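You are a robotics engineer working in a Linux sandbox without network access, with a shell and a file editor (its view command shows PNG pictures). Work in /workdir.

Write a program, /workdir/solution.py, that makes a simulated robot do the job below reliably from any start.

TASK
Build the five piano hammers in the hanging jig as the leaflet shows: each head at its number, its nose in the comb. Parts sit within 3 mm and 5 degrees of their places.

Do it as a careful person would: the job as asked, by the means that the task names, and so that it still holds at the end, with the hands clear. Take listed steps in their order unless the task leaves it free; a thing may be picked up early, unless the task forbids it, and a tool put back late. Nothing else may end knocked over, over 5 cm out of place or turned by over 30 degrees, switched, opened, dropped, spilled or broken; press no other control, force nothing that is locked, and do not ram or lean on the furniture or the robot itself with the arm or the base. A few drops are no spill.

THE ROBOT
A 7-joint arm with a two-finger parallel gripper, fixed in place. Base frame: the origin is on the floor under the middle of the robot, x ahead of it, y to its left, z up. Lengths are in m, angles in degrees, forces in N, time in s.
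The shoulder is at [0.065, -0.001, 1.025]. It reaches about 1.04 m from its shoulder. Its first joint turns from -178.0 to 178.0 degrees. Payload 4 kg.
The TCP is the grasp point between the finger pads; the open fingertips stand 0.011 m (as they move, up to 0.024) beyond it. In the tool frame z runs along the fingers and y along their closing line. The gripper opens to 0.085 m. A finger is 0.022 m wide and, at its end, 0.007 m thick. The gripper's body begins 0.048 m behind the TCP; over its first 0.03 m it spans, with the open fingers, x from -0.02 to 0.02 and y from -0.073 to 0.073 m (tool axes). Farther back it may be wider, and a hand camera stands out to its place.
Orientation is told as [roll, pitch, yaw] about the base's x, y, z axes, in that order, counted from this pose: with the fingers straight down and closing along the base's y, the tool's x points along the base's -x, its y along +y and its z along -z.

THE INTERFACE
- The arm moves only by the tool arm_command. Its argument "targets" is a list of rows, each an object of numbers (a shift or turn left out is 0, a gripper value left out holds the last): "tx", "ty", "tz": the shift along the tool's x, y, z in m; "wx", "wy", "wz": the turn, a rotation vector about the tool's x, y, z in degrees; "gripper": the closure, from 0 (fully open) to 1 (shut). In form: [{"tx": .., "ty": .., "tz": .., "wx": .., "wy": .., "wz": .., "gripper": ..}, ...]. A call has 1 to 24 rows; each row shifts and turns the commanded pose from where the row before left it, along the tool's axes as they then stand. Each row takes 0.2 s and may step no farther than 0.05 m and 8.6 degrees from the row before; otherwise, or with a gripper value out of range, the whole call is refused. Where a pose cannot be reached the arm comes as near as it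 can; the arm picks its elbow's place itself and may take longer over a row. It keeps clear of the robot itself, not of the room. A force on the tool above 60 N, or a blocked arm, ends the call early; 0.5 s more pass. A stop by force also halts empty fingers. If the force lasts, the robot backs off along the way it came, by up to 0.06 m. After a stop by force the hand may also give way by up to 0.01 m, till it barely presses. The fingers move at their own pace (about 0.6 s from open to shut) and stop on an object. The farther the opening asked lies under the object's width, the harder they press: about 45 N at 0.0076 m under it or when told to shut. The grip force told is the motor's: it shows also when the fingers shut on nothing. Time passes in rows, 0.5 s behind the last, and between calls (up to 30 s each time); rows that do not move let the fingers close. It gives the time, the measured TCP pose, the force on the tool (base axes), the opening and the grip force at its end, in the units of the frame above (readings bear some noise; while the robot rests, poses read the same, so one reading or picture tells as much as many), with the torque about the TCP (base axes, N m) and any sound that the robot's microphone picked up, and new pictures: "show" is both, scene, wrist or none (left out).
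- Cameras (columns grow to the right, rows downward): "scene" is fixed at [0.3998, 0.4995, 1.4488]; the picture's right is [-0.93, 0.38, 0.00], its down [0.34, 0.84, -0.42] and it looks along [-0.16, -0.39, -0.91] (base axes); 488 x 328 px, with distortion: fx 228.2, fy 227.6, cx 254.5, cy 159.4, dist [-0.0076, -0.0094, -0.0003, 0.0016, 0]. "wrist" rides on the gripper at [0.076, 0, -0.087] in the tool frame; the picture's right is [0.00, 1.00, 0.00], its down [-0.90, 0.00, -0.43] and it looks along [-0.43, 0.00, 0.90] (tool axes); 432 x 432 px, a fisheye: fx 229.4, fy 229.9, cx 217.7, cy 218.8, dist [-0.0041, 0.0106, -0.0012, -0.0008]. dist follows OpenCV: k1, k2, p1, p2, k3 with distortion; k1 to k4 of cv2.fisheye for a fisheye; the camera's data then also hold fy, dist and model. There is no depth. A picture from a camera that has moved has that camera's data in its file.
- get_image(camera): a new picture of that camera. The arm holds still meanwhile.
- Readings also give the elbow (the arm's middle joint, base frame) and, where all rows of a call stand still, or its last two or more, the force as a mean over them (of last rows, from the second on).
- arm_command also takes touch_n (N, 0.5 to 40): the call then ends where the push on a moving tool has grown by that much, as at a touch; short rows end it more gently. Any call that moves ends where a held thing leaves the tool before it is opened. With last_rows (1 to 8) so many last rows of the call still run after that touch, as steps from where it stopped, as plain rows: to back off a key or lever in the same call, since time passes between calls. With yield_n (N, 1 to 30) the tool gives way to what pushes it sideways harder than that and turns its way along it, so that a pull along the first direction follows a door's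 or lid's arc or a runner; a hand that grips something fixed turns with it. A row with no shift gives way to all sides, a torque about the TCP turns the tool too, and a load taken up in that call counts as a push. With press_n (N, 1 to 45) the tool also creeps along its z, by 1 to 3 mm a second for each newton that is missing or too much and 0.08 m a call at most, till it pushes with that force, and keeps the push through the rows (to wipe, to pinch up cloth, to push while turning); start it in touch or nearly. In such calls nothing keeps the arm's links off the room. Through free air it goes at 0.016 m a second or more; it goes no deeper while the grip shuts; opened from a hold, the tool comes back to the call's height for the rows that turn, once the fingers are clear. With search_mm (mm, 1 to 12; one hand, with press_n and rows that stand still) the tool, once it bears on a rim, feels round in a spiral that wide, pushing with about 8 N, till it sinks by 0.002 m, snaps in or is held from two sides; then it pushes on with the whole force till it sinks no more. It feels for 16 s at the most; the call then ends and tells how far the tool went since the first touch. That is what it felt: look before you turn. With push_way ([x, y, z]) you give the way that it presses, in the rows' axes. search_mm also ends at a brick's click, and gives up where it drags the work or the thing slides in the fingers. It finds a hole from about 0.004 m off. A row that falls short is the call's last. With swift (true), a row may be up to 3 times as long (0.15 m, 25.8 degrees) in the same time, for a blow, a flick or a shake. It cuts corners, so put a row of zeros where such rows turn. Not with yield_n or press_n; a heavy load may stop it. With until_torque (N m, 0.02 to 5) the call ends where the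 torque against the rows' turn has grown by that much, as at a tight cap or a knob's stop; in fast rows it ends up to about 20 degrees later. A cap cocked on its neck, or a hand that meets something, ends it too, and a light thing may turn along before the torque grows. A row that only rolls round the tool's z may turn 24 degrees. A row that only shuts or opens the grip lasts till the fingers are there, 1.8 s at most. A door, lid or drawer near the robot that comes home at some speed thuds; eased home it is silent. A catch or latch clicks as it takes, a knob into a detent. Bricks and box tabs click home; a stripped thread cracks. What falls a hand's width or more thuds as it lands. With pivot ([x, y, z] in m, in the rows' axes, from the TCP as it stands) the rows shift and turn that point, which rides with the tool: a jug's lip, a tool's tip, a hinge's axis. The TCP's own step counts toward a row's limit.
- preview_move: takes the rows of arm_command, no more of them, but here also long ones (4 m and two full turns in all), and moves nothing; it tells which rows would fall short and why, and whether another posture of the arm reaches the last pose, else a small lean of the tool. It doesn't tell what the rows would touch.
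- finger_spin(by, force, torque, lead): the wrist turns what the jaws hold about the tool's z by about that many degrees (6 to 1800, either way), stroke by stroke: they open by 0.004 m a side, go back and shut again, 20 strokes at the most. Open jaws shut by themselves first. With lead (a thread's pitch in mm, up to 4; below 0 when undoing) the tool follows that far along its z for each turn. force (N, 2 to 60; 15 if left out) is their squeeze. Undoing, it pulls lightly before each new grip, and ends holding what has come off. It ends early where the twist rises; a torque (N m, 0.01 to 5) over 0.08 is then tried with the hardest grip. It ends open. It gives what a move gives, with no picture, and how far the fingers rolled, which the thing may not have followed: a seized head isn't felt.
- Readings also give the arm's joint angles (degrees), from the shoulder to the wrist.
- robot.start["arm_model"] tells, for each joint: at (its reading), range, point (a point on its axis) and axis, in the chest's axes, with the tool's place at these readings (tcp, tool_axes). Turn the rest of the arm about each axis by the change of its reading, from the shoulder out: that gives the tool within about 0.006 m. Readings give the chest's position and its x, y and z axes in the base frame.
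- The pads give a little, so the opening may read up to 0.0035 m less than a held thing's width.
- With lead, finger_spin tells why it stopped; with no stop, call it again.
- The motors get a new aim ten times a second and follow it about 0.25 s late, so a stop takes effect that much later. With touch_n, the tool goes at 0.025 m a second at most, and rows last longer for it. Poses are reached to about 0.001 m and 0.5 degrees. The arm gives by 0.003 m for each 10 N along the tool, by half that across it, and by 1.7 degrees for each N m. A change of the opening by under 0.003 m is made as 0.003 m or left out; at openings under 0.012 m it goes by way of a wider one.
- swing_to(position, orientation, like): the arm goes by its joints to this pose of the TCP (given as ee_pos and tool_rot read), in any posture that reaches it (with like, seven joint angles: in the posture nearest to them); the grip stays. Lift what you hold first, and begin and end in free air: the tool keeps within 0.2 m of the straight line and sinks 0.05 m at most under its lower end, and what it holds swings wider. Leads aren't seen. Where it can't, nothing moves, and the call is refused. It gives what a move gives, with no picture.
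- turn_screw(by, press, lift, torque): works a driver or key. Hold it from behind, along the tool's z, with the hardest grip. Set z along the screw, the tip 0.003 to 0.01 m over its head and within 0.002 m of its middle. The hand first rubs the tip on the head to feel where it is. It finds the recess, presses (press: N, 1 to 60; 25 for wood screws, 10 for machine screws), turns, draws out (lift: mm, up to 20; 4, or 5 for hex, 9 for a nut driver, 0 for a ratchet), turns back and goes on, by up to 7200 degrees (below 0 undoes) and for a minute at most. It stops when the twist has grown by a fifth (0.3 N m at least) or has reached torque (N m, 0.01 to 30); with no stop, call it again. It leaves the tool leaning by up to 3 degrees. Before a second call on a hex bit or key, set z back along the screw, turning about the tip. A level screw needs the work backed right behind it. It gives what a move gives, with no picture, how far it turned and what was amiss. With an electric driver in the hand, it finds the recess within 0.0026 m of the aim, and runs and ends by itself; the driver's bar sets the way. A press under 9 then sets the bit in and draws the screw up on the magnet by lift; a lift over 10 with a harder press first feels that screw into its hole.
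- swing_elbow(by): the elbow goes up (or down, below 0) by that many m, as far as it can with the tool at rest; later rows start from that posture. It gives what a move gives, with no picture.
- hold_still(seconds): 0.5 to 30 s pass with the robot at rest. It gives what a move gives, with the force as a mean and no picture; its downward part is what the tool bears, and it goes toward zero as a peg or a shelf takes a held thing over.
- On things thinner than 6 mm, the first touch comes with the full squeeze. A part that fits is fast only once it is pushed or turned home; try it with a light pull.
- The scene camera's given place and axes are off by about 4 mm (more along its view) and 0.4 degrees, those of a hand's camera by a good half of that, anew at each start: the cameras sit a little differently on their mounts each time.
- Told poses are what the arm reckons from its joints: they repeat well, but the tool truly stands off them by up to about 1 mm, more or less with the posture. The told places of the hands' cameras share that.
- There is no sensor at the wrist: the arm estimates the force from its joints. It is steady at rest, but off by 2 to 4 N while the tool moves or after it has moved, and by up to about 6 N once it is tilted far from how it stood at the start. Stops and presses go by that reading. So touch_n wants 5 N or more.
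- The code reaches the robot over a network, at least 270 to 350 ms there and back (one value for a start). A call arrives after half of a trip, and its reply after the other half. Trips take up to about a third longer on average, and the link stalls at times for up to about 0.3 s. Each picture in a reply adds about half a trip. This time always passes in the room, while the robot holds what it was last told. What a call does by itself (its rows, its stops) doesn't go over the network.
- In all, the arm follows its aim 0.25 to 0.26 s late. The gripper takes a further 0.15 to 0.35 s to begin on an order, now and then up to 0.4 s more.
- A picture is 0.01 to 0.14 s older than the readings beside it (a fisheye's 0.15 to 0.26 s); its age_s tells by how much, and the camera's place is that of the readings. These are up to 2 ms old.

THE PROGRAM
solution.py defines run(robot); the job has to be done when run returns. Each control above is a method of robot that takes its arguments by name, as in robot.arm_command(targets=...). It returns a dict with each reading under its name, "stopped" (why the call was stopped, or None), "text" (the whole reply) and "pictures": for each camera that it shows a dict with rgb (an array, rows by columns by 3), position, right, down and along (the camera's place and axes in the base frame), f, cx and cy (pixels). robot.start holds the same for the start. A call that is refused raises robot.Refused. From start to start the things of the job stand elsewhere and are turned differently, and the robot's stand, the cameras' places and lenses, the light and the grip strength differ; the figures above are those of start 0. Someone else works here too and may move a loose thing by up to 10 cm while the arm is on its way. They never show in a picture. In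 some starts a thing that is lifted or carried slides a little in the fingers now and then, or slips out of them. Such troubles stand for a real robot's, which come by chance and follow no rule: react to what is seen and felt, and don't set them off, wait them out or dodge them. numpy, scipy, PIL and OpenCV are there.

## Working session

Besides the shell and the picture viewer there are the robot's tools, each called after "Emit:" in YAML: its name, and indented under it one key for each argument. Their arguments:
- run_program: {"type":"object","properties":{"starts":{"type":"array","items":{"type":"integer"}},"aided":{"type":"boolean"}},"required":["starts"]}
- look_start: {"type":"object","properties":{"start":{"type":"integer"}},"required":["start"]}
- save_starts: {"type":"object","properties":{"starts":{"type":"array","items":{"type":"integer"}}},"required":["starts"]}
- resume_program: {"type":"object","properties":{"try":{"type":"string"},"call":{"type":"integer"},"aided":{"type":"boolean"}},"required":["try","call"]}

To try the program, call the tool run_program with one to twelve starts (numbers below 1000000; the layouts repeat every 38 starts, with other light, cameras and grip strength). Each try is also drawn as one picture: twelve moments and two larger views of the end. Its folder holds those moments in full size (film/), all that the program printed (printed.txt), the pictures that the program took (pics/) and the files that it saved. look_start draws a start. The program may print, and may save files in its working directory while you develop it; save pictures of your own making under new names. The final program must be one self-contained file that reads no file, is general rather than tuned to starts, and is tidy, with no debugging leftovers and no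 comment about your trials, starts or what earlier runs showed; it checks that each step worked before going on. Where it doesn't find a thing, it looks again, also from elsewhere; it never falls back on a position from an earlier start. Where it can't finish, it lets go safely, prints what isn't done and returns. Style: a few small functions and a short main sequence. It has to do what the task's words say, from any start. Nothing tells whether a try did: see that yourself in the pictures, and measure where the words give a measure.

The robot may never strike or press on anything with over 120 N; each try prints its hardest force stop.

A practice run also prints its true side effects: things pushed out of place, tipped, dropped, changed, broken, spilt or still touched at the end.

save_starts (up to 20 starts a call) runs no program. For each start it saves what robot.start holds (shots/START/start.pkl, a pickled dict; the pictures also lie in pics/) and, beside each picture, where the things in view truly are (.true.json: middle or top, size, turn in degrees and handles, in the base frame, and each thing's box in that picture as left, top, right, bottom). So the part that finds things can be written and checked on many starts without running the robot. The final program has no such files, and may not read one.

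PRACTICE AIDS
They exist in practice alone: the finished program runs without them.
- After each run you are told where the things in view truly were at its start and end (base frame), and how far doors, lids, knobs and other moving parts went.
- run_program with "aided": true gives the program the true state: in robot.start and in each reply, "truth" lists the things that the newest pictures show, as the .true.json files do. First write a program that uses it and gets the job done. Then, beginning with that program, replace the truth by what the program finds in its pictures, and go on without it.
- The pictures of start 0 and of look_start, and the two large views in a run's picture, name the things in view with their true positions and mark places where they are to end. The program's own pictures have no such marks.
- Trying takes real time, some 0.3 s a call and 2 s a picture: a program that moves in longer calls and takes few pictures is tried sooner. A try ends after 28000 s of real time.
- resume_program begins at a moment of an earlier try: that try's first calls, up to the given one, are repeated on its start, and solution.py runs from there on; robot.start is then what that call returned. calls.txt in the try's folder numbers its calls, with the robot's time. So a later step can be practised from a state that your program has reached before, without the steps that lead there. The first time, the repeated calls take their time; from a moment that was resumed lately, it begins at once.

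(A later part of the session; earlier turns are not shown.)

```bash
cd /workdir; cat src/p4* src/p5*
```

```text
# ---------------------------------------------------------------- the arm

FINGERS_DOWN = pose(pitch=180)
FULL_OPENING = 85


class Setback(Exception):
    """A step did not go as planned."""


class Linkage:
    """The arm's seven joints, as the robot describes them; angles are in radians here."""

    SPARE = np.radians([20, 10, 20, 8, 25, 10, 35])
    CENTRING = np.array([0, 0, 1, 0, 0.5, 0, 0])

    def __init__(self, start):
        model = start["arm_model"]
        chest = frame(np.multiply(start["chest position"], 1000), np.transpose(start["chest axes"]))
        tool_axes = Rotation.from_matrix(np.transpose(model["tool_axes"])).as_matrix()
        self.tool = chest @ frame(np.multiply(model["tcp"], 1000), tool_axes)
        self.points = placed(chest, np.multiply(model["point"], 1000))
        self.axes = unit(turned(chest, np.array(model["axis"])))
        self.crosses = np.cross(np.eye(3), self.axes[:, None])
        self.angles = np.radians(model["at"])
        self.low, self.high = np.radians(model["range"]).T
        shoulder, elbow, wrist = self.points[1::2]
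        self.base = self.points[0] * (1, 1, 0)
        self.shoulder = self.base + shoulder * UP
        self.span = 0.96 * (norm(elbow - shoulder) + norm(wrist - elbow))
        self.hand_length = norm(self.tool[:3, 3] - wrist)

    def within_reach(self, tools):
        """The tool poses, drawn in toward the robot as far as the arm's length asks."""
        wrists = tools[..., :3, 3] - self.hand_length * tools[..., :3, 2] - self.shoulder
        outward = wrists * (1, 1, 0)
        excess = norm(outward, axis=-1) - np.sqrt(np.maximum(self.span ** 2 - wrists[..., 2] ** 2, 0))
        return shifted(tools, -np.maximum(excess, 0)[..., None] * unit(outward))

    def forward(self, angles):
        """For each row of angles: the tool's pose, and each joint's place and axis."""
        change = (angles - self.angles).T[..., None, None]
        crosses = self.crosses[:, None]
        turns = np.eye(3) + np.sin(change) * crosses + (1 - np.cos(change)) * (crosses @ crosses)
        turn, shift, points, axes = np.tile(np.eye(3), (len(angles), 1, 1)), 0, [], []
        for point, axis, own_turn in zip(self.points, self.axes, turns):
            points.append(turn @ point + shift)
            axes.append(turn @ axis)
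            turn = turn @ own_turn
            shift = points[-1] - turn @ point
        return frame(shift, turn) @ self.tool, np.stack(points, 1), np.stack(axes, 1)

    def solve(self, tools, angles):
        """From the given angles on: angles that reach the tool poses, and the strain (huge if out of reach)."""
        for _ in range(35):
            now, points, axes = self.forward(angles)
            turn = Rotation.from_matrix(tools[:, :3, :3] @ now[:, :3, :3].swapaxes(1, 2)).as_rotvec()
            miss = np.c_[0.4 * (tools - now)[:, :3, 3], 100 * turn]
            slopes = np.concatenate([0.4 * np.cross(axes, now[:, None, :3, 3] - points), 100 * axes], 2)
            beyond = angles - np.clip(angles, self.low + self.SPARE, self.high - self.SPARE)
            stiffness = (beyond != 0) * (1.5 / self.SPARE) ** 2
            strain = ((angles * self.CENTRING) ** 2 + stiffness * beyond ** 2).sum(1) + 10 * (miss ** 2).sum(1)
            normal = slopes @ slopes.swapaxes(1, 2) + (self.CENTRING ** 2 + stiffness + 1)[:, None] * np.eye(7)
            pull = slopes @ miss[..., None] - (angles * self.CENTRING ** 2 + stiffness * beyond)[..., None]
            step = np.linalg.solve(normal, pull)[..., 0]
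            angles = np.clip(angles + step / np.maximum(1, abs(step).max(1, keepdims=True) / 0.4), self.low, self.high)
        return angles, strain

    def postures(self, tools, present=None):
        """The easiest angles for each tool pose and their strain; angles near the present ones are preferred."""
        x, y, _ = (tools[:, :3, 3] - self.base).T
        seeds = np.radians([[[0, 30, 0, 95, 0, 60, roll]] for roll in (100, -100)]) + np.outer(np.arctan2(y, x), np.eye(7)[0])
        angles, strain = self.solve(np.tile(tools, (2, 1, 1)), seeds.reshape(-1, 7))
        effort = strain if present is None else strain + 0.2 * abs(angles - present).max(1)
        best = effort.reshape(2, -1).argmin(0) * len(tools) + np.arange(len(tools))
        return angles[best], strain[best]


class Arm:
    """The robot's controls, with a watch on what the fingers hold."""

    def __init__(self, robot):
        self.robot, self.reading, self.linkage = robot, robot.start, Linkage(robot.start)
        self.mount = np.eye(4)  # the wrist camera's true pose in its told frame
        self.load = None  # the thing in the fingers, in the tool frame

    @property
    def pose(self):
        return pose(*np.multiply(self.reading["ee_pos"], 1000), *self.reading["tool_rot"]) @ FINGERS_DOWN

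    @property
    def angles(self):
        return np.radians(self.reading["joint angles"])

    @property
    def opening(self):
        return int(np.clip(round(self.reading["grip_width"] * 1000), 0, FULL_OPENING))

    def order(self, control, **arguments):
        """Give one order; tells whether it ran to its end."""
        self.reading = control(**arguments)
        if self.reading["stopped"]: note("  stopped:", self.reading["stopped"])  #DEV
        if self.load and self.opening < 2:
            self.load, lost = None, self.load
            raise Setback(f"the {lost.shape.name} slipped out of the fingers")
        return not self.reading["stopped"]

    def line(self, goal, step=40, **options):
        """Move straight by what lies between the measured pose and the goal; tells whether nothing stopped it."""
        start = self.pose
        shift, turn = (goal - start)[:3, 3], difference(start, goal)[3:]
        parts = np.linspace(0, 1, int(max(norm(shift) / step, norm(turn) / 8)) + 2)
        poses = shifted(start @ twist(np.outer(parts, [0, 0, 0, *turn])), np.outer(parts, shift))
        steps = [difference(*pair) / (1000, 1000, 1000, 1, 1, 1) for pair in zip(poses, poses[1:])]
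        rows = [dict(zip(("tx", "ty", "tz", "wx", "wy", "wz"), step.tolist())) for step in steps]
        rows += [{}] * (2 if "show" in options else 1)
        return all(self.order(self.robot.arm_command, targets=rows[first:first + 24], **options)
                   for first in range(0, len(rows), 24))

    def nudge(self, shift):
        """Shift the commanded pose, whether the tool can follow or not."""
        self.line(shifted(self.pose, shift), 5)

    def move(self, goal, **options):
        """Move straight to the goal and make sure that the tool got there."""
        for _ in range(3):
            if not self.line(goal, **options):
                raise Setback(f"the hand was stopped ({self.reading['stopped']})")
            if norm(difference(self.pose, goal)) < 2.5:
                return
            note("  off", difference(self.pose, goal).round(1), self.reading["joint angles"])  #DEV
        raise Setback("a pose could not be reached")

    def swing(self, tools, angles):
        """Go by the joints to the last of the tool poses; straight through them all if the robot finds no such way."""
        orientation = Rotation.from_matrix((tools[-1] @ inv(FINGERS_DOWN))[:3, :3]).as_euler("xyz", degrees=True)
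        try:
            if not self.order(self.robot.swing_to, position=(tools[-1, :3, 3] / 1000).tolist(),
                              orientation=orientation.tolist(), like=np.degrees(angles).tolist()):
                raise Setback(f"the arm was stopped ({self.reading['stopped']})")
        except self.robot.Refused:
            note("  swing refused", np.degrees(angles).round(), self.reading["joint angles"])  #DEV
            for tool in tools:
                self.move(tool)

    def press(self, travel, give):
        """Push down in short steps until the tool stays behind by give, then take the load off; tells how far it went."""
        top, pushed, behind = self.pose[2, 3], 0, 0
        while behind < give and pushed < travel + 4 + give:
            step = 1 if behind > give - 1.8 else 2
            self.nudge(-step * UP)
            pushed += step
            behind = pushed - (top - self.pose[2, 3])
            note("   press", pushed, "behind %.1f" % behind, self.pose[:2, 3].round(1), self.reading["wrist_force"], self.reading.get("sound", ""))  #DEV
        sunk = top - self.pose[2, 3]
        self.nudge(max(behind - 0.5, 0) * UP)
        return sunk

    def grip(self, opening):
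        self.load = None
        self.order(self.robot.arm_command, targets=[{"gripper": 1 - opening / FULL_OPENING}, {}, {}])

    def look(self, goal, **options):
        """Move to the goal and take a picture there."""
        self.move(goal, show="wrist", **options)
        return View(self.reading["pictures"]["wrist"], self.mount, Thing(hand_shape(self.opening), self.pose))


# ---------------------------------------------------------------- planning

STRAIGHT_LIFT = 30
SAFE_HEIGHT = 190


@dataclass(eq=False)
class Contact:
    """Two opposite faces of a part that the pads can close on; the pose's y is the closing line."""
    pose: np.ndarray
    width: float
    cost: float = 0


@dataclass(eq=False)
class Reach:
    """How the hand comes down from a top pose to a part, the last stretch plumb; it leaves the same way."""
    cost: float
    part: Thing
    tool: np.ndarray
    opening: int
    top: np.ndarray

    def above(self, height):
        way = (self.top - self.tool)[:3, 3] - STRAIGHT_LIFT * UP
        return shifted(self.tool, min(height, STRAIGHT_LIFT) * UP + max(height - STRAIGHT_LIFT, 0) * way / way[2])

    @property
    def grasp(self):
        return inv(self.part.pose) @ self.tool


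@dataclass(eq=False)
class Transfer:
    """How a part is taken and where it is put."""
    part: Thing
    contact: Contact
    taking: Reach
    placing: Reach


def head_contacts(head):
    height = np.ptp(head.corners[:, 2])
    return [Contact(pose(z=2.6), 10.6), Contact(pose(21.1, yaw=90), 77.2, 1), Contact(pose(roll=90), 14.4, 1),
            Contact(pose(36, roll=90), height, 2), Contact(pose(36, 0, height / 5), 10.5, 2)]


# A part is fitted by its first contact; the others serve to move it and turn it over.
CONTACTS = {head: head_contacts(head) for head in HEADS}
CONTACTS[BUTT] = [Contact(pose(z=26), 12), Contact(pose(-13, 0, 27, yaw=90), 48, 1), Contact(pose(z=18, roll=90), 36, 1)]
CONTACTS[SHANK] = [Contact(pose(z=104), 5.7), Contact(pose(z=57.5), 5.7, 1)]
# Where on the pads a contact may lie: aside from their middle, and back from their ends.
PAD_SPOTS = lattice([0, -3, 3, -5, 5, -7, 7, -9, 9], [8, 5.5, 3.5, 2.3, 1.3])
PAD_COSTS = (PAD_SPOTS[:, 0] / 6) ** 2 + 8 / PAD_SPOTS[:, 1] - 1


@lru_cache
def grasps(contact):
    """Tool poses on a contact, in the part's frame: one row for each direction, one column for each pad spot."""
    directions = np.array([pose(pitch=pitch) @ pose(yaw=yaw) for pitch in range(0, 360, 5) for yaw in (0, 180)])
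    spots = np.array([pose(-aside, 0, back - fingertip(contact.width)) for aside, back in PAD_SPOTS])
    return contact.pose @ directions[:, None] @ spots


def alike(thing, either_end=False):
    """All poses in which the thing would look as it does: a shank may be spun, and turned end for end."""
    if thing.shape is not SHANK:
        return thing.pose[None]
    lies = 20 < tilt(thing.pose) < 160
    level = np.degrees(np.arctan2(thing.pose[2, 1], thing.pose[2, 0])) * lies
    ends = [np.eye(4), pose(z=115, pitch=180)][:1 + either_end]
    return np.array([thing.pose @ pose(yaw=level + spin) @ end for spin in range(0, 360, 360 if lies else 30) for end in ends])


def resting(shape, turn):
    """The pose that puts the shape, turned so, on the ground with its middle over the origin."""
    T = frame(np.zeros(3), turn[:3, :3]) @ pose(*-shape.middle)
    return shifted(T, -placed(T, shape.corners)[:, 2].min() * UP)


def rests(shape):
    """The ways to set a part down, each with the disorder that remains."""
    if shape is SHANK:
        return [(resting(shape, pose(pitch=90)), 1)]
    return [(resting(shape, pose(roll=roll)), int(roll != 0)) for roll in (0, 90, -90)]


def lean_cost(tools):
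    lean = 180 - tilt(tools)
    return np.where(lean < 72, (lean / 30) ** 2, np.inf)


class Space:
    """The free room over the bench, and the ways to take a part through it."""

    def __init__(self, linkage, things, clutter):
        self.linkage = linkage
        self.fixtures = [thing for thing in things if thing.shape not in PARTS]
        self.points = np.vstack([clutter] + [placed(thing.pose, thing.shape.cloud) for thing in things])

    def gap(self, shape, T, points=None):
        """How near the shape at this pose comes to anything, up to 30 mm."""
        local = placed(inv(T), self.points if points is None else points)
        local = local[(abs(local - shape.middle) < np.ptp(shape.corners, axis=0) / 2 + 30).all(1)]
        corners = placed(T, shape.corners)
        return min(30, lowest(shape, T), shape.gap(local).min(initial=30),
                   *(fixture.gap(corners).min() for fixture in self.fixtures))

    def is_free(self, tools, opening, load, margin):
        """Whether the hand and its load keep the margin at all these tool poses."""
        return all(self.gap(hand_shape(opening), tool) > margin and
                   (not load or self.gap(load.shape, tool @ load.pose) > margin) for tool in tools)

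    def clearance(self, reach):
        """The least room that the open hand has along a reach; zero if the part would catch on something."""
        part, least = reach.part, 30
        points = np.vstack([self.points, placed(part.pose, part.shape.cloud)])
        for height in np.arange(0, reach.top[2, 3] - reach.tool[2, 3], 10):
            tool = reach.above(height)
            least = min(least, self.gap(hand_shape(reach.opening), tool, points) + 2.5 * (height == 0))
            if least < 2 or height >= STRAIGHT_LIFT and self.gap(part.shape, tool @ inv(reach.grasp)) < 0.5:
                return 0
        return least

    def reach(self, part, grasp, width):
        """The safest way for the hand to a part that stands so, or None."""
        tool, best = part.pose @ grasp, None
        if self.gap(hand_shape(round(width)), tool) < 0.25:
            return None
        height = max(SAFE_HEIGHT - lowest(part.shape, part.pose), 90)
        slants = [(0, 0), -tool[:2, 2] / max(-tool[2, 2], 0.7), (0.5, 0), (-0.5, 0), (0, 0.5), (0, -0.5)]
        tops = self.linkage.within_reach(shifted(tool, np.c_[np.multiply(slants, height - STRAIGHT_LIFT), [height] * 6]))
        for cost, play, k in sorted((min(k, 2) + extra, play, k) for extra, play in ((0, 15), (1, 8)) for k in range(6)):
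            if best and best.cost <= cost:
                break
            reach = Reach(cost, part, tool, min(round(width + play), FULL_OPENING), tops[k])
            if room := self.clearance(reach):
                reach.cost += (max(6 - room, 0) / 2) ** 2
                best = min(best or reach, reach, key=lambda reach: reach.cost)
        return best

    def best_reach(self, shape, poses, costs, grasp, width, limit=np.inf):
        """The cheapest reach with this grasp to a part at any of the poses, or None."""
        lifted = shifted(poses @ grasp, STRAIGHT_LIFT * UP)
        excess = norm((self.linkage.within_reach(lifted) - lifted)[:, :3, 3], axis=1)
        costs, best = np.where(excess < 12, costs + excess / 2, np.inf), None
        hopeful = np.argsort(costs)[:min(60, (costs < limit).sum())]
        if not len(hopeful):
            return None
        poses, strain = poses[hopeful], self.linkage.postures(poses[hopeful] @ grasp)[1]
        costs = np.where(strain < 8, costs[hopeful] + strain, np.inf)
        for k in np.argsort(costs)[:30]:
            if costs[k] >= limit:
                break
            reach = self.reach(Thing(shape, poses[k]), grasp, width)
            if reach and reach.cost + costs[k] < limit:
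                best, limit = reach, reach.cost + costs[k]
                best.cost = limit
        return best

    def placing(self, shape, goals, costs, grasp, width, limit=np.inf):
        """The cheapest reach to set a held part at a goal, raised as the hand needs, the camera toward the robot."""
        tools = goals @ grasp
        rise = max(0, 1 - lowest(hand_shape(round(width)), tools[0]))
        outward = (unit(tools[:, :2, 3] - self.linkage.base[:2]) * tools[:, :2, 0]).sum(1)
        return self.best_reach(shape, shifted(goals, rise * UP), costs + 1.5 * (1 + outward), grasp, width, limit)

    def pad_spot(self, tools, start, goal, width):
        """Of one direction's grasps, the one that has most pad on the part and clears what is under it; and its cost."""
        hand, picks = hand_shape(round(width)), start @ tools
        tips = placed(picks, lattice([-11, 11], [-width / 2 - 5, width / 2 + 5], [fingertip(width)])).reshape(-1, 3)
        gaps = np.min([lowest(hand, picks)] + [thing.gap(tips).reshape(-1, 4).min(1) for thing in self.fixtures], 0)
        rise = np.maximum(1 - lowest(hand, goal @ tools), 0)
        costs = np.where((gaps > 0.3) & (rise < 9), PAD_COSTS + 1 / np.maximum(gaps, 0.3) + rise / 2, np.inf)
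        return tools[costs.argmin()], costs.min()

    def transfer(self, part, contacts, goals, goal_costs, limit):
        """A good way to take the part to one of the goals, or None. The camera has to see a shank's foot."""
        options, starts = [], alike(part, either_end=True)
        for contact in contacts:
            tools = grasps(contact)
            ends = goals[0] @ tools[:, 0]
            leans = contact.cost + lean_cost(starts[:, None] @ tools[:, 0]) + lean_cost(ends)
            leans += 12 * np.maximum(ends[:, 2, 0], 0) * (part.shape is SHANK)
            options += [(leans[i, k], contact, starts[i], tools[k]) for i, k in np.argwhere(leans < np.inf)]
        best, patience = None, 8
        for cost, contact, start, tools in sorted(options, key=lambda option: option[0]):
            if patience == 0 or cost + goal_costs.min() >= limit:
                break
            grasp, spot_cost = self.pad_spot(tools, start, goals[0], contact.width)
            taking = self.best_reach(part.shape, start[None], cost + spot_cost, grasp, contact.width, limit - goal_costs.min())
            placing = taking and self.placing(part.shape, goals, taking.cost + goal_costs, grasp, contact.width, limit)
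            if placing:
                best, limit = Transfer(part, contact, taking, placing), placing.cost - 0.2
            patience -= bool(best and taking)
        return best

    def free_places(self, spots, origin, rest):
        """Poses for a resting part at the roomiest of the spots near the origin, and what each costs.
        A lying part should point across the arm's way, since the hand has to lean toward its top."""
        room = KDTree(self.points[:, :2]).query(spots[:, :2])[0]
        radius = norm(spots[:, :2] - self.linkage.base[:2], axis=1)
        costs = (np.maximum(90 - room, 0) / 15) ** 2 + norm(spots - origin, axis=1) / 200
        costs += ((radius - np.clip(radius, 330, 600)) / 30) ** 2 + rng.random(len(spots))
        best, yaws = np.argsort(costs)[:12], range(0, 360, 30)
        poses = np.array([pose(*spot, yaw=yaw) @ rest for spot in spots[best] for yaw in yaws])
        along = (unit(poses[:, :2, 3] - self.linkage.base[:2]) * poses[:, :2, 2]).sum(1)
        return poses, np.repeat(costs[best], len(yaws)) + 4 * along ** 2
```

```bash
cd /workdir; cat src/p6* src/p7*
```

```text
# ---------------------------------------------------------------- knowing the bench

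WORK_AREA = np.array([(-240, -360), (310, 360)])
# Where the TCP goes to look the bench over, in the jig's frame: place, pitch and yaw.
SURVEY = [(0, 0, 380, 0, 0), (-80, -170, 260, -10, 20), (-90, -200, 240, 0, -90), (130, -150, 290, 0, -90),
          (0, 40, 215, 0, -90), (-130, 100, 220, 0, -90), (-80, 170, 260, -10, -20), (-90, 200, 240, 0, 90),
          (130, 150, 290, 0, 90), (0, -40, 215, 0, 90), (-130, -100, 220, 0, 90)]
LOOKING_HEIGHT = 55


def on_board(board, shape, sights):
    """Yields the head if it hangs on one of the board's pegs."""
    for peg in PEGS:
        head = Thing(shape, board.pose @ pose(*peg, 39.5, pitch=3))
        near = nearest(sights, head.middle, 6)
        if colour_support(head, near) > -0.2 and head_colour(head, near) == shape.marks[0]:
            if borne_out(head := refit(head, near), near):
                yield head


def in_block(block, sights):
    """Yields the shanks that stand in the block."""
    for y in range(-80, 81, 40):
        shank = Thing(SHANK, block.pose @ pose(0, y, 6))
        near = nearest(sights, shank.middle, 6)
        if borne_out(shank := fit_edges(shank, near, IN_HOLE / 2), near):
            yield shank


class Bench:
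    """What is known of the bench, and the moves that depend on it."""

    def __init__(self, arm):
        self.arm, self.jig = arm, None
        self.loose, self.seated = [], {}
        self.column = arm.linkage.base + [(*point, z) for point in oval((0, 0), 55, 55) for z in range(700, 1100, 20)]
        self.clutter = self.column
        self.descent = None  # the reach along which the hand has come down

    def things(self, *but):
        return [thing for thing in (self.jig, *self.seated.values(), *self.loose) if thing and thing not in but]

    def space(self, *but):
        return Space(self.arm.linkage, self.things(*but), self.clutter)

    def spots(self, heights, step=5, rim=0):
        """Points over the work area."""
        x, y = (np.arange(low - rim, high + rim, step) for low, high in WORK_AREA.T)
        return placed(self.jig.pose, lattice(x, y, heights))

    def sight(self, view, but=None):
        load = self.arm.load
        return Sight(view, self.things(but) + ([load.at(view.hand.pose @ load.pose)] if load and load is not but else []))

    def missing(self, shape):
        return (5 if shape in (BUTT, SHANK) else 1) > sum(thing.shape is shape for thing in self.things())

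    def rise(self):
        """Go back up the way the hand came down."""
        reach, arm = self.descent, self.arm
        if reach:
            lift = reach.tool[2, 3] + STRAIGHT_LIFT - arm.pose[2, 3]
            if lift > 3:
                arm.move(shifted(arm.pose, lift * UP), step=10)
            arm.move(reach.top)
        self.descent = None

    def look_from(self, goal):
        """Take the hand and its load up and across at the lowest safe height, and a picture at the goal."""
        self.rise()
        arm, linkage, space = self.arm, self.arm.linkage, self.space()
        for level in TABLE_HEIGHT + np.arange(SAFE_HEIGHT, 520, 25):
            ends = linkage.within_reach(np.array([shifted(T, max(level - T[2, 3], 0) * UP) for T in (arm.pose, goal)]))
            first, _ = linkage.solve(ends[:1], arm.angles[None])
            last, strain = linkage.postures(ends[1:], arm.angles)
            legs = int(abs((last - first) / (1, 1, 1.5, 1, 1.5, 1, 2.2)).max()) + 1
            angles = np.linspace(first[0], last[0], 16 * legs + 1)
            tools = linkage.forward(angles)[0]
            if strain < 20 and space.is_free(tools, arm.opening, arm.load, 18):
                break
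        else:
            raise Setback("there is no free way for the arm")
        if norm(difference(arm.pose, ends[0])) > 2:
            arm.move(ends[0])
        for k in range(16, len(tools), 16):
            arm.swing(tools[k - 12:k + 1:4], angles[k])
        return arm.look(goal)

    def come_over(self, reach):
        """Go to the top of a reach and see that nothing below has moved."""
        view = self.look_from(reach.top)
        sight = self.sight(view)
        for thing in self.loose:
            if thing.shape is not LEAFLET and norm((thing.middle - reach.tool[:3, 3])[:2]) < 170 and not still_there(thing, [sight]):
                self.loose.remove(thing)
                raise Setback(f"the {thing.shape.name} has moved")
        self.descent = reach
        return view

    def views_below(self):
        """Pictures from looking height on the present reach, and from both sides of it where there is room."""
        arm, space, tool = self.arm, self.space(), self.descent.above(LOOKING_HEIGHT)
        views = [arm.look(tool, step=25)]
        for side in (-1, 1):
            way = arm.linkage.within_reach(shifted(tool, np.outer([10, 20, 30], side * unit(tool[:3, 1] * (1, 1, 0)))))
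            if space.is_free(way, arm.opening, arm.load, 6):
                views.append(arm.look(way[-1]))
        arm.move(tool)
        return views

    def views_over(self, spread):
        """Pictures of the whole work area, from places that are varied by the spread."""
        linkage, space, views = self.arm.linkage, self.space(), []
        for x, y, z, pitch, yaw in SURVEY:
            x, y, yaw = rng.uniform(-spread, spread, 3) + (x, y, yaw)
            goal = self.jig.pose @ pose(x, y, z, 0, pitch, yaw) @ FINGERS_DOWN
            goals = linkage.within_reach(shifted(goal, np.outer(range(0, 200, 15), UP)))
            goals = (goal for goal in goals[linkage.postures(goals)[1] < 10] if space.is_free([goal], FULL_OPENING, None, 20))
            views += map(self.look_from, islice(goals, 1))
        return views

    def find_jig(self):
        """Look down from high up all round the front of the robot until the jig shows."""
        arm, base, sights = self.arm, self.arm.linkage.base, []
        arm.move(arm.linkage.within_reach(shifted(arm.pose, max(TABLE_HEIGHT + 410 - arm.pose[2, 3], 0) * UP)))
        spots = base + lattice(*[np.arange(-800, 800, 8)] * 2, [TABLE_HEIGHT + 28])
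        spots = spots[abs(norm(spots[:, :2] - base[:2], axis=1) - 500) < 250]
        for bearing in sorted(range(-130, 71, 40), key=lambda bearing: abs(bearing - np.degrees(arm.angles[0]))):
            goal = pose(*base, yaw=bearing + rng.uniform(-5, 5)) @ pose(400, 0, TABLE_HEIGHT + 410, yaw=-30) @ FINGERS_DOWN
            sights.append(Sight(self.look_from(goal), []))
            if jig := find_fixture(JIG, sights[-2:], spots):
                return jig
        raise Setback("the jig is not to be seen")

    def calibrate(self):
        """Find the jig, and fit its place and the way the camera sits on the hand to views from all round."""
        self.jig = self.find_jig()
        unknown = lattice(range(-300, 500, 20), range(-500, 500, 20), [165])
        unknown[unknown[:, 0] > 200, 2] = 265
        self.clutter = np.vstack([self.column, placed(self.jig.pose, unknown)])
        views = self.views_over(0)
        sights = [Sight(view, []) for view in views]
        self.jig = fit_edges(self.jig, sights, [*2 * FLAT, 2, 2, 4, 0.3, 0.3, 0.3], (8, 6, 5, 4, 3, 2, 1.5, 1.5))
        if not borne_out(self.jig, sights):
            raise Setback("the jig is not where it seemed to be")
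        self.arm.mount = inv(views[0].told) @ views[0].pose
        note("jig", self.jig.pose[:3, 3].round(1), "%.1f" % heading(self.jig.pose), "mount", difference(np.eye(4), self.arm.mount).round(2), "support %.2f" % edge_support(self.jig, sights))  #DEV
        return views

    def survey(self):
        """Look the bench over, from further places if need be, until every part is accounted for."""
        self.rise()
        self.arm.grip(FULL_OPENING)
        views = self.calibrate() if np.allclose(self.arm.mount, np.eye(4)) else self.views_over(0)
        self.forget_moved(views)
        self.search(views, 0)
        for spread in (50, 80):
            if any(map(self.missing, PARTS)):
                views += self.views_over(spread)
                self.search(views, spread)

    def forget_moved(self, views):
        """Keep only the things that the views still show where they were."""
        sights = [self.sight(view) for view in views]
        gone = [thing for thing in self.things(self.jig) if not still_there(thing, nearest(sights, thing.middle + 15 * UP))]
        for thing in gone: note("  gone", thing.shape.name, thing.middle.round())  #DEV
        self.loose = [thing for thing in self.loose if thing not in gone]
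        self.seated = {seat: part for seat, part in self.seated.items() if part not in gone}

    def search(self, views, rim):
        """Find the things that are missing, and the clutter."""
        sights = [self.sight(view) for view in views]

        def enter(shape, finds):
            while self.missing(shape) and (thing := next(finds, None)):
                if shape not in PARTS or all(part.gap(thing.middle[None]) > 0 for part in self.things() if part.shape is shape):
                    note("  found", thing.shape.name, placed(inv(self.jig.pose), thing.middle[None])[0].round(), "tilt %.0f" % tilt(thing.pose))  #DEV
                    self.loose.append(thing)
                    for sight in sights:
                        sight.paint(thing)

        behind = placed(self.jig.pose, lattice(range(180, 400, 10), range(-200, 200, 10), [60]))
        for shape, spots in ((LEAFLET, behind), (BLOCK, self.spots([28], rim=rim)), (BOARD, self.spots([14], rim=rim))):
            if self.missing(shape):
                enter(shape, iter([find_fixture(shape, sights, spots)]))
        holders = {thing.shape: thing for thing in self.loose}
        if BLOCK in holders:
            enter(SHANK, in_block(holders[BLOCK], sights))
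        if BOARD in holders:
            for shape in HEADS:
                enter(shape, on_board(holders[BOARD], shape, sights))
        for shape in (*HEADS, BUTT, SHANK):
            enter(shape, find_parts(shape, sights, self.spots([4, 12, 22, 34], rim=rim)))
        self.mark_clutter(sights)

    def mark_clutter(self, sights):
        """Keep off wherever no view shows the bare table; farther off outside the work area."""
        spots = self.spots([0], 8, 70)
        where, seen = zip(*(sight.locate(spots) for sight in sights))
        bare = [sight.view.colours[TABLE].take(pixels) > -30 for sight, pixels in zip(sights, where)]
        spots = spots[np.any(seen, 0) & ~np.logical_and(seen, bare).any(0)]
        spots = spots[np.min([thing.gap(spots + 5 * UP) for thing in self.things()], 0) > 7]
        outside = spots[abs(placed(inv(self.jig.pose), spots)[:, 1]) > WORK_AREA[1, 1] + 40]
        self.clutter = np.vstack([self.column, spots + 5 * UP, spots + 16 * UP, outside + 50 * UP, outside + 90 * UP])


# ---------------------------------------------------------------- handling parts

# Where the further attempts at a hole aim: along and across the hand.
FURTHER_AIMS = [(0, 0), (0, 0), (1.5, 0), (-1.5, 0), (0, 1.3), (0, -1.3), (3, 0), (-3, 0)]


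def inspect(bench, part, planned):
    """Come down close over a part and measure it there."""
    bench.rise()
    bench.arm.grip(planned.opening)
    sights = [bench.sight(view, part) for view in (bench.come_over(planned), *bench.views_below())]
    seen = refit(planned.part, sights)
    note("  inspect", difference(planned.part.pose, seen.pose).round(1), "low %.1f" % lowest(part.shape, seen.pose))  #DEV
    if not borne_out(seen, sights) or norm(difference(planned.part.pose, seen.pose)) > 12:
        bench.loose.remove(part)
        bench.loose += filter(None, [fit_part(part.shape, part.middle, sights)])
        raise Setback(f"the {part.shape.name} does not lie as it seemed to")
    height = lowest(part.shape, seen.pose)
    part.pose = shifted(seen.pose, -height * UP) if height < 1.5 else seen.pose


def centred(held, contact):
    """A part's pose in the tool frame once the pads have squared it up."""
    T = held @ contact.pose
    square = Rotation.align_vectors([(0, np.sign(T[1, 1]), 0)], [T[:3, 1]])[0].as_matrix()
    return frame(T[:3, 3] * (1, 0, 1), square @ T[:3, :3]) @ inv(contact.pose)


def pick(bench, plan):
    """Take a part as planned and lift it clear. For a lying shank the fingertips first feel for the table."""
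    arm, part, width = bench.arm, plan.part, plan.contact.width
    inspect(bench, part, plan.taking)
    tool = part.pose @ plan.taking.grasp
    tool = shifted(tool, max(0, 1 - lowest(hand_shape(round(width)), tool)) * UP)
    reach = bench.space(part).reach(part, inv(part.pose) @ tool, width)
    if not reach:
        raise Setback(f"there is no room to take the {part.shape.name}")
    if reach.opening != plan.taking.opening:
        arm.grip(reach.opening)
    bench.descent = reach
    for height in (STRAIGHT_LIFT, 4, 0):
        arm.move(reach.above(height), step=10, touch_n=10)
    if part.shape is SHANK and abs(tilt(part.pose) - 90) < 10:
        arm.press(0, 1)
    held = inv(arm.pose) @ part.pose
    note("  at", difference(arm.pose, tool).round(1))  #DEV
    arm.grip(0)
    note("  gripped", arm.reading["grip_width"], "force", arm.reading["wrist_force"])  #DEV
    if not -3.5 < arm.opening - width < 2.5:
        arm.grip(reach.opening)
        raise Setback(f"the fingers missed the {part.shape.name}")
    bench.loose.remove(part)
    arm.load = part.at(centred(held, plan.contact))
    bench.rise()


def measure_load(bench, views):
    """Find how the part sits in the fingers now; it may have slid. It shows at the same pixels in all views."""
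    load, tool = bench.arm.load, views[0].hand.pose
    sights = [bench.sight(view, load) for view in views]
    for sight in sights:
        sight.view = copy(sight.view)
        sight.view.pose = views[0].pose
    pads, guess = tool @ pose(z=fingertip(bench.arm.opening) - 8), load.at(tool @ load.pose)
    kept = fit_edges(guess, sights, (0.7, 0.3, 0.7, 0.3, 1, 0.3), pivot=pads)
    slides = pads @ twist(rng.normal(size=(400, 6)) * (3, 0, 4, 0, 15, 0)) @ inv(pads) @ guess.pose
    slid = fit_colours(load.shape, slides, sights, (2, 0, 2, 0, 4, 0), axes=tool[:3, :3])
    slid = fit_edges(slid, sights, (2, 0.3, 2, 0.3, 4, 0.3), (4, 3, 2, 1.5, 1.5), pivot=pads)
    best = slid if edge_support(slid, sights) > edge_support(kept, sights) + 0.1 else kept
    note("  load", difference(inv(guess.pose) @ pads, inv(kept.pose) @ pads).round(1), "%.2f" % edge_support(kept, sights), "SLID" if best is slid else "alt", difference(inv(guess.pose) @ pads, inv(slid.pose) @ pads).round(1), "%.2f" % edge_support(slid, sights))  #DEV
    load.pose = inv(tool) @ best.pose


def bring_down(bench):
    """Bring the load to looking height, changing the reach if it has slid; gives the pictures from there."""
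    arm = bench.arm
    for _ in range(3):
        views, planned = bench.views_below(), bench.descent
        measure_load(bench, views)
        if norm(difference(planned.grasp, inv(arm.load.pose))) < 5:
            return views
        reach = bench.space().best_reach(arm.load.shape, planned.part.pose[None], 0, inv(arm.load.pose), arm.opening)
        if not reach:
            break
        bench.descent = reach
    raise Setback(f"the {arm.load.shape.name} has slid too far in the fingers")


def take_aim(bench, seat, views):
    """The pose at which the held part would be home, by what the views show of the thing that takes it."""
    sights = [bench.sight(view) for view in views]
    jig = fit_edges(bench.jig, sights, (1, 1, 0.3, 0.01, 0.01, 0.3), (2, 1.5, 1.5))
    home = jig.pose @ seat.pose
    note("  jig", difference(bench.jig.pose, jig.pose).round(2), "%.2f" % edge_support(jig, sights))  #DEV
    if not seat.under:
        return home
    under = bench.seated[seat.under]
    leeway = (0.7, 0.7, 0.2, 0.5, 0.5, 2) if under.shape is BUTT else (0.5, 0.5, 0.2, 1.5, 1.5, 0.01)
    under.pose = fit_edges(under, sights, leeway, (4, 3, 2, 1.5, 1.5)).pose
    off = difference(home, under.pose @ inv(seat.under.pose) @ seat.pose)
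    note("  under", difference(jig.pose @ seat.under.pose, under.pose).round(2), "mouth", off[:3].round(2), "%.2f" % edge_support(under, sights))  #DEV
    return home @ pose(*off[:2], yaw=-off[1] if seat.shape in HEADS else 0)


def insert(bench, seat):
    """Push the held part into its seat, aiming anew after each miss.
    At last shift it toward the comb: the farther that way a hammer stands in its pocket, the less it leans."""
    arm, spin = bench.arm, inv(bench.jig.pose @ seat.pose) @ bench.descent.part.pose
    for aim in FURTHER_AIMS:
        views = bring_down(bench)
        views.append(arm.look(bench.descent.above(STRAIGHT_LIFT), step=15, touch_n=10))
        measure_load(bench, views)
        tool = take_aim(bench, seat, views) @ spin @ inv(arm.load.pose)
        across = unit(tool[:3, 1] * (1, 1, 0))
        tool = shifted(tool, aim[0] * np.cross(across, UP) + aim[1] * across)
        for height in (STRAIGHT_LIFT, seat.depth + 3):
            arm.move(shifted(tool, height * UP), step=10, touch_n=10)
        note("  at", difference(arm.pose, shifted(tool, (seat.depth + 3) * UP)).round(1))  #DEV
        way = arm.pose[2, 3] - tool[2, 3]
        short = way - arm.press(way, 2.8)
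        note("  short %.1f" % short)  #DEV
        if short < 3.5:
            arm.nudge(1.5 * bench.jig.pose[:3, 0])
            return
        if short > seat.depth - 2:
            arm.load.pose = inv(arm.pose) @ shifted(arm.pose @ arm.load.pose, (seat.depth - short) * UP)
        arm.move(shifted(tool, STRAIGHT_LIFT * UP), step=10)
    raise Setback(f"the {seat.name} would not go in")


def release(bench):
    """Let go, back off and take pictures of the part."""
    arm, reach = bench.arm, bench.descent
    arm.grip(reach.opening)
    reach.tool = arm.pose
    arm.move(reach.above(STRAIGHT_LIFT), step=15)
    return [bench.sight(view) for view in bench.views_below()]


def fit_in(bench, reach, seat):
    """Put the held part into its seat, let go and see that it stays there."""
    bench.come_over(reach)
    insert(bench, seat)
    sights, home = release(bench), bench.jig.pose @ seat.pose
    guess = Thing(seat.shape, home @ pose(2, pitch=3) if seat.shape in HEADS else home)
    part = fit_edges(guess, sights, (1.5, 1.5, 1, 2, 2, 0.01 if seat.shape is SHANK else 2), (5, 3, 2, 1.5, 1.5))
    note("  seated", difference(home, part.pose).round(1), "%.2f" % edge_support(part, sights))  #DEV
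    if edge_support(part, sights) < 0.45:
        raise Setback(f"the {seat.name} did not stay in its place")
    bench.seated[seat] = part


def set_down(bench, reach):
    """Lower the held part until it touches the table, let go and see how it came to rest."""
    arm, shape = bench.arm, reach.part.shape
    bench.come_over(reach)
    bring_down(bench)
    for height in (STRAIGHT_LIFT, 5):
        arm.move(shifted(reach.part.pose, height * UP) @ inv(arm.load.pose), step=10, touch_n=10)
    arm.press(5, 1)
    spots = reach.part.middle * (1, 1, 0) + lattice(range(-60, 61, 4), range(-60, 61, 4), TABLE_HEIGHT + np.array([4, 12, 22]))
    part = next(find_parts(shape, release(bench), spots), None)
    bench.loose += filter(None, [part])
    if not part or shape is not SHANK and abs(tilt(part.pose) - tilt(reach.part.pose)) > 30:
        raise Setback(f"the {shape.name} did not stay as it was put")
    part.disorder = int(tilt(part.pose) > 30)


def empty_hand(bench):
    """Go up, and put down on a free spot what is still in the fingers: upright, else lying, else as it is held."""
    bench.rise()
    arm, load, space = bench.arm, bench.arm.load, bench.space()
    if load:
        turns = [pose(pitch=pitch) @ FINGERS_DOWN @ load.pose for pitch in (-60, 60, 0)]
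        for rest in [rest for rest, _ in rests(load.shape)] + [resting(load.shape, turn) for turn in turns]:
            goals, costs = space.free_places(bench.spots([0], 15, -70), arm.pose[:3, 3], rest)
            if reach := space.placing(load.shape, goals, costs + lean_cost(rest @ inv(load.pose)), inv(load.pose), arm.opening):
                return set_down(bench, reach)
        raise Setback(f"there is no room to put the {load.shape.name} down")


# ---------------------------------------------------------------- the job

@dataclass(eq=False)
class Seat:
    """A part's place in the jig's frame, how deep it goes in there, and the seat of the part that takes it."""
    name: str
    shape: Shape
    pose: np.ndarray
    depth: float
    under: "Seat" = None


BUTT_SEATS = [Seat(f"butt {number}", BUTT, pose(0, y, 16), 12) for number, y in zip(NUMBERS, POCKETS)]
SHANK_SEATS = [Seat(f"shank {number}", SHANK, seat.pose @ pose(z=22), 14, seat) for number, seat in zip(NUMBERS, BUTT_SEATS)]
HEAD_SEATS = [Seat(head.name, head, seat.pose @ pose(z=112), 10, seat) for head, seat in zip(HEADS, SHANK_SEATS)]
SEATS = BUTT_SEATS + SHANK_SEATS + HEAD_SEATS
ROUNDS = 20


def best_move(bench, part, seat, limit, *ignored):
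    """The cheapest way on for a part: into the seat, or to a free spot where it is in less disorder.
    Gives the transfer and the seat that it fills, or None."""
    space, contacts, best = bench.space(part, *ignored), CONTACTS[part.shape], None
    if part.shape is seat.shape:
        goals = alike(Thing(seat.shape, bench.jig.pose @ seat.pose))
        if plan := space.transfer(part, contacts[:1], goals, np.zeros(len(goals)), limit):
            best, limit = (plan, seat), plan.placing.cost
    for rest, disorder in rests(part.shape):
        detour = 8 + 10 * disorder
        if disorder < part.disorder and detour < limit:
            goals, costs = space.free_places(bench.spots([0], 15, -70), part.middle, rest)
            if plan := space.transfer(part, contacts, goals, costs + detour, limit):
                best, limit = (plan, None), plan.placing.cost
    return best


def crowds_jig(bench, part):
    """Whether a loose part lies on the jig or close beside it."""
    x, y, z = placed(inv(bench.jig.pose), placed(part.pose, part.shape.cloud)).T
    return z.max() < 70 and np.hypot(x, np.maximum(abs(y) - POCKETS[0], 0)).min() < 85


def next_move(bench, seat):
    """What to do toward filling a seat: clear the jig, else move the seat's part, else a part that is in its way."""
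    loose = sorted((part for part in bench.loose if part.shape in PARTS), key=lambda part: norm(part.middle - bench.jig.middle))
    wanted = [part for part in loose if part.shape is seat.shape]
    crowding = [part for part in loose if crowds_jig(bench, part)]
    for parts, limit in ((crowding, 50), (wanted, 8), (wanted, 50)):
        for part in parts:
            if move := best_move(bench, part, seat, limit):
                return move
    for part in wanted:
        near = [other for other in loose if other is not part and norm(other.middle - part.middle) < 110]
        if best_move(bench, part, seat, 50, *near):
            for other in sorted(near, key=lambda other: norm(other.middle - part.middle)):
                if move := best_move(bench, other, seat, 50):
                    return move
        part.disorder = 2
    raise Setback(f"no part for {seat.name} is within reach")


def open_seats(bench):
    return [seat for seat in SEATS if seat not in bench.seated]


def build(bench):
    """Fill the open seats in the leaflet's order."""
    while seats := open_seats(bench):
        plan, seat = next_move(bench, seats[0])
        note("MOVE", plan.part.shape.name, "to", seat.name if seat else (placed(inv(bench.jig.pose), plan.placing.part.middle[None])[0].round(), "tilt %.0f" % tilt(plan.placing.part.pose)), "t", bench.arm.reading["t"], "w", plan.contact.width, "cost %.1f %.1f" % (plan.taking.cost, plan.placing.cost), "lean %.0f %.0f" % (180 - tilt(plan.taking.tool), 180 - tilt(plan.placing.tool)))  #DEV
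        pick(bench, plan)
        if seat:
            fit_in(bench, plan.placing, seat)
        else:
            set_down(bench, plan.placing)


def run(robot):
    bench = Bench(Arm(robot))
    for _ in range(ROUNDS):
        try:
            empty_hand(bench)
            bench.survey()
            if not open_seats(bench):
                print("All five hammers stand in the jig.")
                return
            build(bench)
        except (Setback, robot.Refused) as setback:
            print(f"Looking again, because {setback}.")
    with suppress(Setback, robot.Refused):
        empty_hand(bench)
    print("Not done:", ", ".join(seat.name for seat in open_seats(bench)) or "the last check")
```

```bash
cd /workdir; for f in build.py ed.py dev.py rep.py tf.py state.py show.py; do echo "#### $f"; cat $f; done; ls; ls runs | wc -l; ls bn
```

```text
#### build.py
"""build.py [final | extra.py]: concatenates src into solution.py"""
import glob,sys
src=''.join(open(f).read() for f in sorted(glob.glob('/workdir/src/p*.py')))
if sys.argv[1:]==['final']:
    src=''.join(l for l in src.splitlines(True) if not l.rstrip().endswith('#DEV'))
else:
    src+='''

import pickle,time,traceback
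_log=open("out.txt","w")
np.set_printoptions(precision=2,suppress=True,linewidth=170)
_calls=[]
def note(*a): _log.write("[%d] "%len(_calls)+" ".join(map(str,a))+"\\n");_log.flush()
def print(*a): note("PRINT",*a)
class Recorder:
    def __init__(s,robot): s.robot=robot;s.start=robot.start;s.Refused=robot.Refused;s.f=open("calls.pkl","wb");pickle.dump(("start",{},robot.start),s.f)
    def __getattr__(s,name):
        def call(**k):
            _calls.append(name)
            try: r=getattr(s.robot,name)(**k)
            except s.Refused as e: pickle.dump((name,k,str(e)),s.f);s.f.flush();raise
            pickle.dump((name,k,r),s.f);s.f.flush();return r
        return call
'''+''.join(open(f).read() for f in sys.argv[1:])+'''
_run=run
def run(robot):
    try: _run(Recorder(robot))
    except Exception: note(traceback.format_exc())
    note("END cpu %.0f"%time.process_time())
'''
open('/workdir/solution.py','w').write(src)
#### ed.py
def sub(f,a,b,n=1):
    s=open('/workdir/src/'+f).read();assert a in s,(f,a);open('/workdir/src/'+f,'w').write(s.replace(a,b) if n==0 else s.replace(a,b,n))
def span(f,a,b,new):
    s=open('/workdir/src/'+f).read();i=s.index(a);j=s.index(b,i) if b else len(s);open('/workdir/src/'+f,'w').write(s[:i]+new+s[j:])
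#### dev.py
import pickle,glob,sys,time,os
_src=''.join(open(f).read() for f in sorted(glob.glob('/workdir/src/p*.py')))+'\nLOG=[]\ndef note(*a): LOG.append(" ".join(map(str,a)))\n'
if not os.path.exists('/workdir/_built.py') or open('/workdir/_built.py').read()!=_src: open('/workdir/_built.py','w').write(_src)
from _built import *
np.set_printoptions(precision=2,suppress=True,linewidth=170)
FLIP=pose(pitch=180)
def toolpose(rd): return pose(*np.multiply(rd['ee_pos'],1000),*rd['tool_rot'])@FLIP
def load(run,mount=np.eye(4)):
    out=[]
    for tag,r,rd in pickle.load(open('/workdir/runs/'+run+'/log.pkl','rb')):
        p=r['pictures']['wrist'];v=View(p,mount,Thing(hand_shape(min(85,round(rd['grip_width']*1000))),toolpose(rd)));v.tag=tag;v.truth=r.get('truth');v.rgb=p['rgb'];v.rd=rd;out.append(v)
    return out
def save(f,im): cv2.imwrite('/workdir/v/'+f,np.ascontiguousarray(im[...,::-1]))
def sheet(ims,f,cols):
    ims=list(ims)
    while len(ims)%cols: ims.append(ims[0]*0)
    save(f,np.vstack([np.hstack(ims[i:i+cols]) for i in range(0,len(ims),cols)]))
def vis_edges(v,t):
    E=t.shape.edges;c=(inv(t.pose)@v.pose)[:3,3];d=E[:,0]-c;f1=(E[:,2]*d).sum(1)<0;f2=(E[:,3]*d).sum(1)<0
    ok=(f1!=f2)|(f1&((E[:,2]*E[:,3]).sum(1)<.8));P=E[:,0]+.1*(E[:,2]+E[:,3])
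    ok&=t.shape.entry(pose(*c),unit(P-c))>norm(P-c,axis=1)-.05
    return E[ok]
def draw(v,things,P=None,h=216,s=1,txt='',col=(255,0,255)):
    c=np.array([216,216]) if P is None else np.clip(v.project(np.array([P],float))[0],0,431).round().astype(int)
    im=cv2.copyMakeBorder(v.rgb,220,220,220,220,0)[c[1]+220-h:c[1]+220+h,c[0]+220-h:c[0]+220+h]
    im=cv2.resize(im,None,fx=s,fy=s,interpolation=cv2.INTER_CUBIC)
    for t in things:
        E=vis_edges(v,t)
        if len(E):
            for q in (v.project(placed(t.pose,E[:,0]))-c+h+.5)*s-.5:
                if abs(q).max()<5000: cv2.circle(im,tuple(q.round().astype(int).tolist()),0 if s<3 else 1,col,-1)
    im=im[::-1,::-1].copy();cv2.putText(im,txt,(3,14),0,.45,(255,255,0),1);return im
#### rep.py
from dev import *
def calls(run):
    out=[]
    with open('/workdir/runs/%s/calls.pkl'%run,'rb') as f:
        while True:
            try: out.append(pickle.load(f))
            except Exception: return out
def mount_of(run):
    import re
    l=[l for l in open('/workdir/runs/%s/out.txt'%run) if ' mount ' in l][0];n=[float(x) for x in re.findall(r'-?\d+\.?\d*',l)]
    return pose(*n[1:4],yaw=n[4]),twist(n[5:11])
def views(run,a=0,b=10**9):
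    J,m=mount_of(run);out=[]
    for k,(n,kw,r) in enumerate(calls(run)):
        if a<=k<=b and k and isinstance(r,dict) and r['pictures'].get('wrist'):
            p=r['pictures']['wrist'];v=View(p,m,Thing(hand_shape(min(85,round(r['grip_width']*1000))),toolpose(r)));v.rgb=p['rgb'];v.k=k;v.rd=r;out.append(v)
    return out
#### tf.py
"""tf.py runs: first-survey recognition against the truth; saves the benches in bn/"""
from rep import *
from state import Dummy,start_of,SH
import truths,re
from multiprocessing import Pool
os.makedirs('bn',exist_ok=True)
def survey_of(run):
    k=int(re.match(r'\[(\d+)',[l for l in open('runs/%s/out.txt'%run) if ' mount ' in l][0])[1])
    return views(run,0,k)[-11:]
def bench0(run):
    b=Bench(Arm(Dummy(start_of(run))));J,b.arm.mount=mount_of(run);b.jig=Thing(JIG,J);return b
def compare(things,T):
    out=[];left=[t for t in things if t.shape in PARTS];worst=0
    for t in T:
        if not t['name'].startswith('hammer'): continue
        c=np.multiply(t['centre'],1000);kind=t['name'].split()[1]
        m=min((p for p in left if p.shape.name.startswith(kind)),key=lambda p:norm(p.middle-c),default=None)
        if m is None or norm(m.middle-c)>12: out.append('MISSED %s %s tilt %d'%(kind,c,t['tilt']));continue
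        left.remove(m);e=norm(m.middle-c);dt=abs(tilt(m.pose)-t['tilt'])
        if kind=='shank': dt=min(dt,abs(180-tilt(m.pose)-t['tilt']))
        if e>3.5 or dt>6: out.append('OFF %s %s by %s tilt %.0f/%d'%(m.shape.name,c,(m.middle-c).round(1),tilt(m.pose),t['tilt']))
    return out+['EXTRA %s %s'%(p.shape.name,p.middle.round()) for p in left]+['NO '+s.name for s in(BLOCK,BOARD,LEAFLET) if not any(t.shape is s for t in things)]
def save_bench(run,b): pickle.dump(([(t.shape.name,t.pose) for t in b.loose],b.clutter),open('bn/%s.pkl'%run,'wb'))
def load_bench(run):
    b=bench0(run);L,b.clutter=pickle.load(open('bn/%s.pkl'%run,'rb'));b.loose=[Thing(SH[n],T) for n,T in L];return b
def one(run):
    LOG.clear();t0=time.process_time();V=survey_of(run);b=bench0(run);b.search(V,0);save_bench(run,b)
    open('v/%s.txt'%run,'w').write('\n'.join(LOG)+'\n');n=int(run.split('start')[1])%38
    print(run,n,'%.0fs'%(time.process_time()-t0),'fits',sum('  fit' in l for l in LOG),*compare(b.loose,truths.things(n)),sep=' | ',flush=True)
def runs(args): return [os.path.basename(f) for a in args for f in sorted(glob.glob('runs/'+a))]
if __name__=='__main__': Pool(2).map(one,runs(sys.argv[1:]),1)
#### state.py
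from dev import *
SH={s.name:s for s in (JIG,BLOCK,BOARD,LEAFLET,*PARTS)}
def start_of(run):
    with open('/workdir/runs/%s/calls.pkl'%run,'rb') as f: return pickle.load(f)[2]
class Dummy:
    Refused=KeyError
    def __init__(s,st): s.start=st
def bench_of(run,s):
    b=Bench(Arm(Dummy(start_of(run))));f=lambda t:Thing(SH[t[0]],t[1])
    b.jig=Thing(JIG,s['jig']);b.loose=[f(t) for t in s['loose']];b.seated={x:f(s['seated'][x.name]) for x in SEATS if x.name in s['seated']};b.clutter=s['clutter'];b.arm.load=s['load'] and f(s['load']);b.arm.reading=s['reading'];b.arm.mount=s['mount'];return b
def snaps(run): return pickle.load(open('/workdir/st/%s.pkl'%run,'rb'))
#### show.py
from rep import *
run=sys.argv[1];C=calls(run)
for k in range(int(sys.argv[2]),int(sys.argv[3])+1):
    nm,kw,r=C[k]
    if isinstance(r,str): print(k,nm,kw,r);continue
    T=toolpose(r)
    print(k,nm[:5],len(kw.get('targets',[])),{a:b for a,b in kw.items() if a not in('targets','like','position','orientation')},'t%.0f'%r['t'],T[:3,3].round(1),'lean %.0f'%(180-tilt(T)),'w%.1f'%(r['grip_width']*1000),r['wrist_force'],np.round(r['joint angles']).astype(int),(r['stopped'] or '')[:30])
    if r['pictures'] and sys.argv[4:]:
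        for t in r.get('truth',[]):
            if t['name'].startswith('hammer') and norm(np.multiply(t['centre'],1000)-T[:3,3])<float(sys.argv[4]): print('      ',t['name'],t['centre'],t['yaw'],t['tilt'],t['foot_top_z'])
_built.py
bn
build.py
cal.py
caljig.py
dev.py
dh.pkl
ed.py
findjig.py
fitlib.py
geo.py
jigfit.pkl
jigs.pkl
lib0.py
lib1.py
lint.py
m0.pkl
mkres.py
models_param.py
mont.py
moved.py
pics
prep.pkl
prep.py
rep.py
replay.py
runs
sheet.py
shots
show.py
slides.py
solution.py
src
src_013
src_new
st
start0
state.py
t_find.py
t_jig.py
t_plan.py
tf.py
truths.py
up.py
v
x1.py
xs.py
45
013_start0.pkl
013_start11.pkl
013_start14.pkl
013_start19.pkl
013_start2.pkl
013_start3.pkl
013_start30.pkl
013_start37.pkl
013_start4.pkl
013_start5.pkl
013_start6.pkl
013_start9.pkl
015_start38.pkl
015_start39.pkl
015_start40.pkl
015_start41.pkl
015_start42.pkl
015_start43.pkl
015_start44.pkl
015_start45.pkl
015_start46.pkl
015_start47.pkl
015_start48.pkl
015_start49.pkl
```

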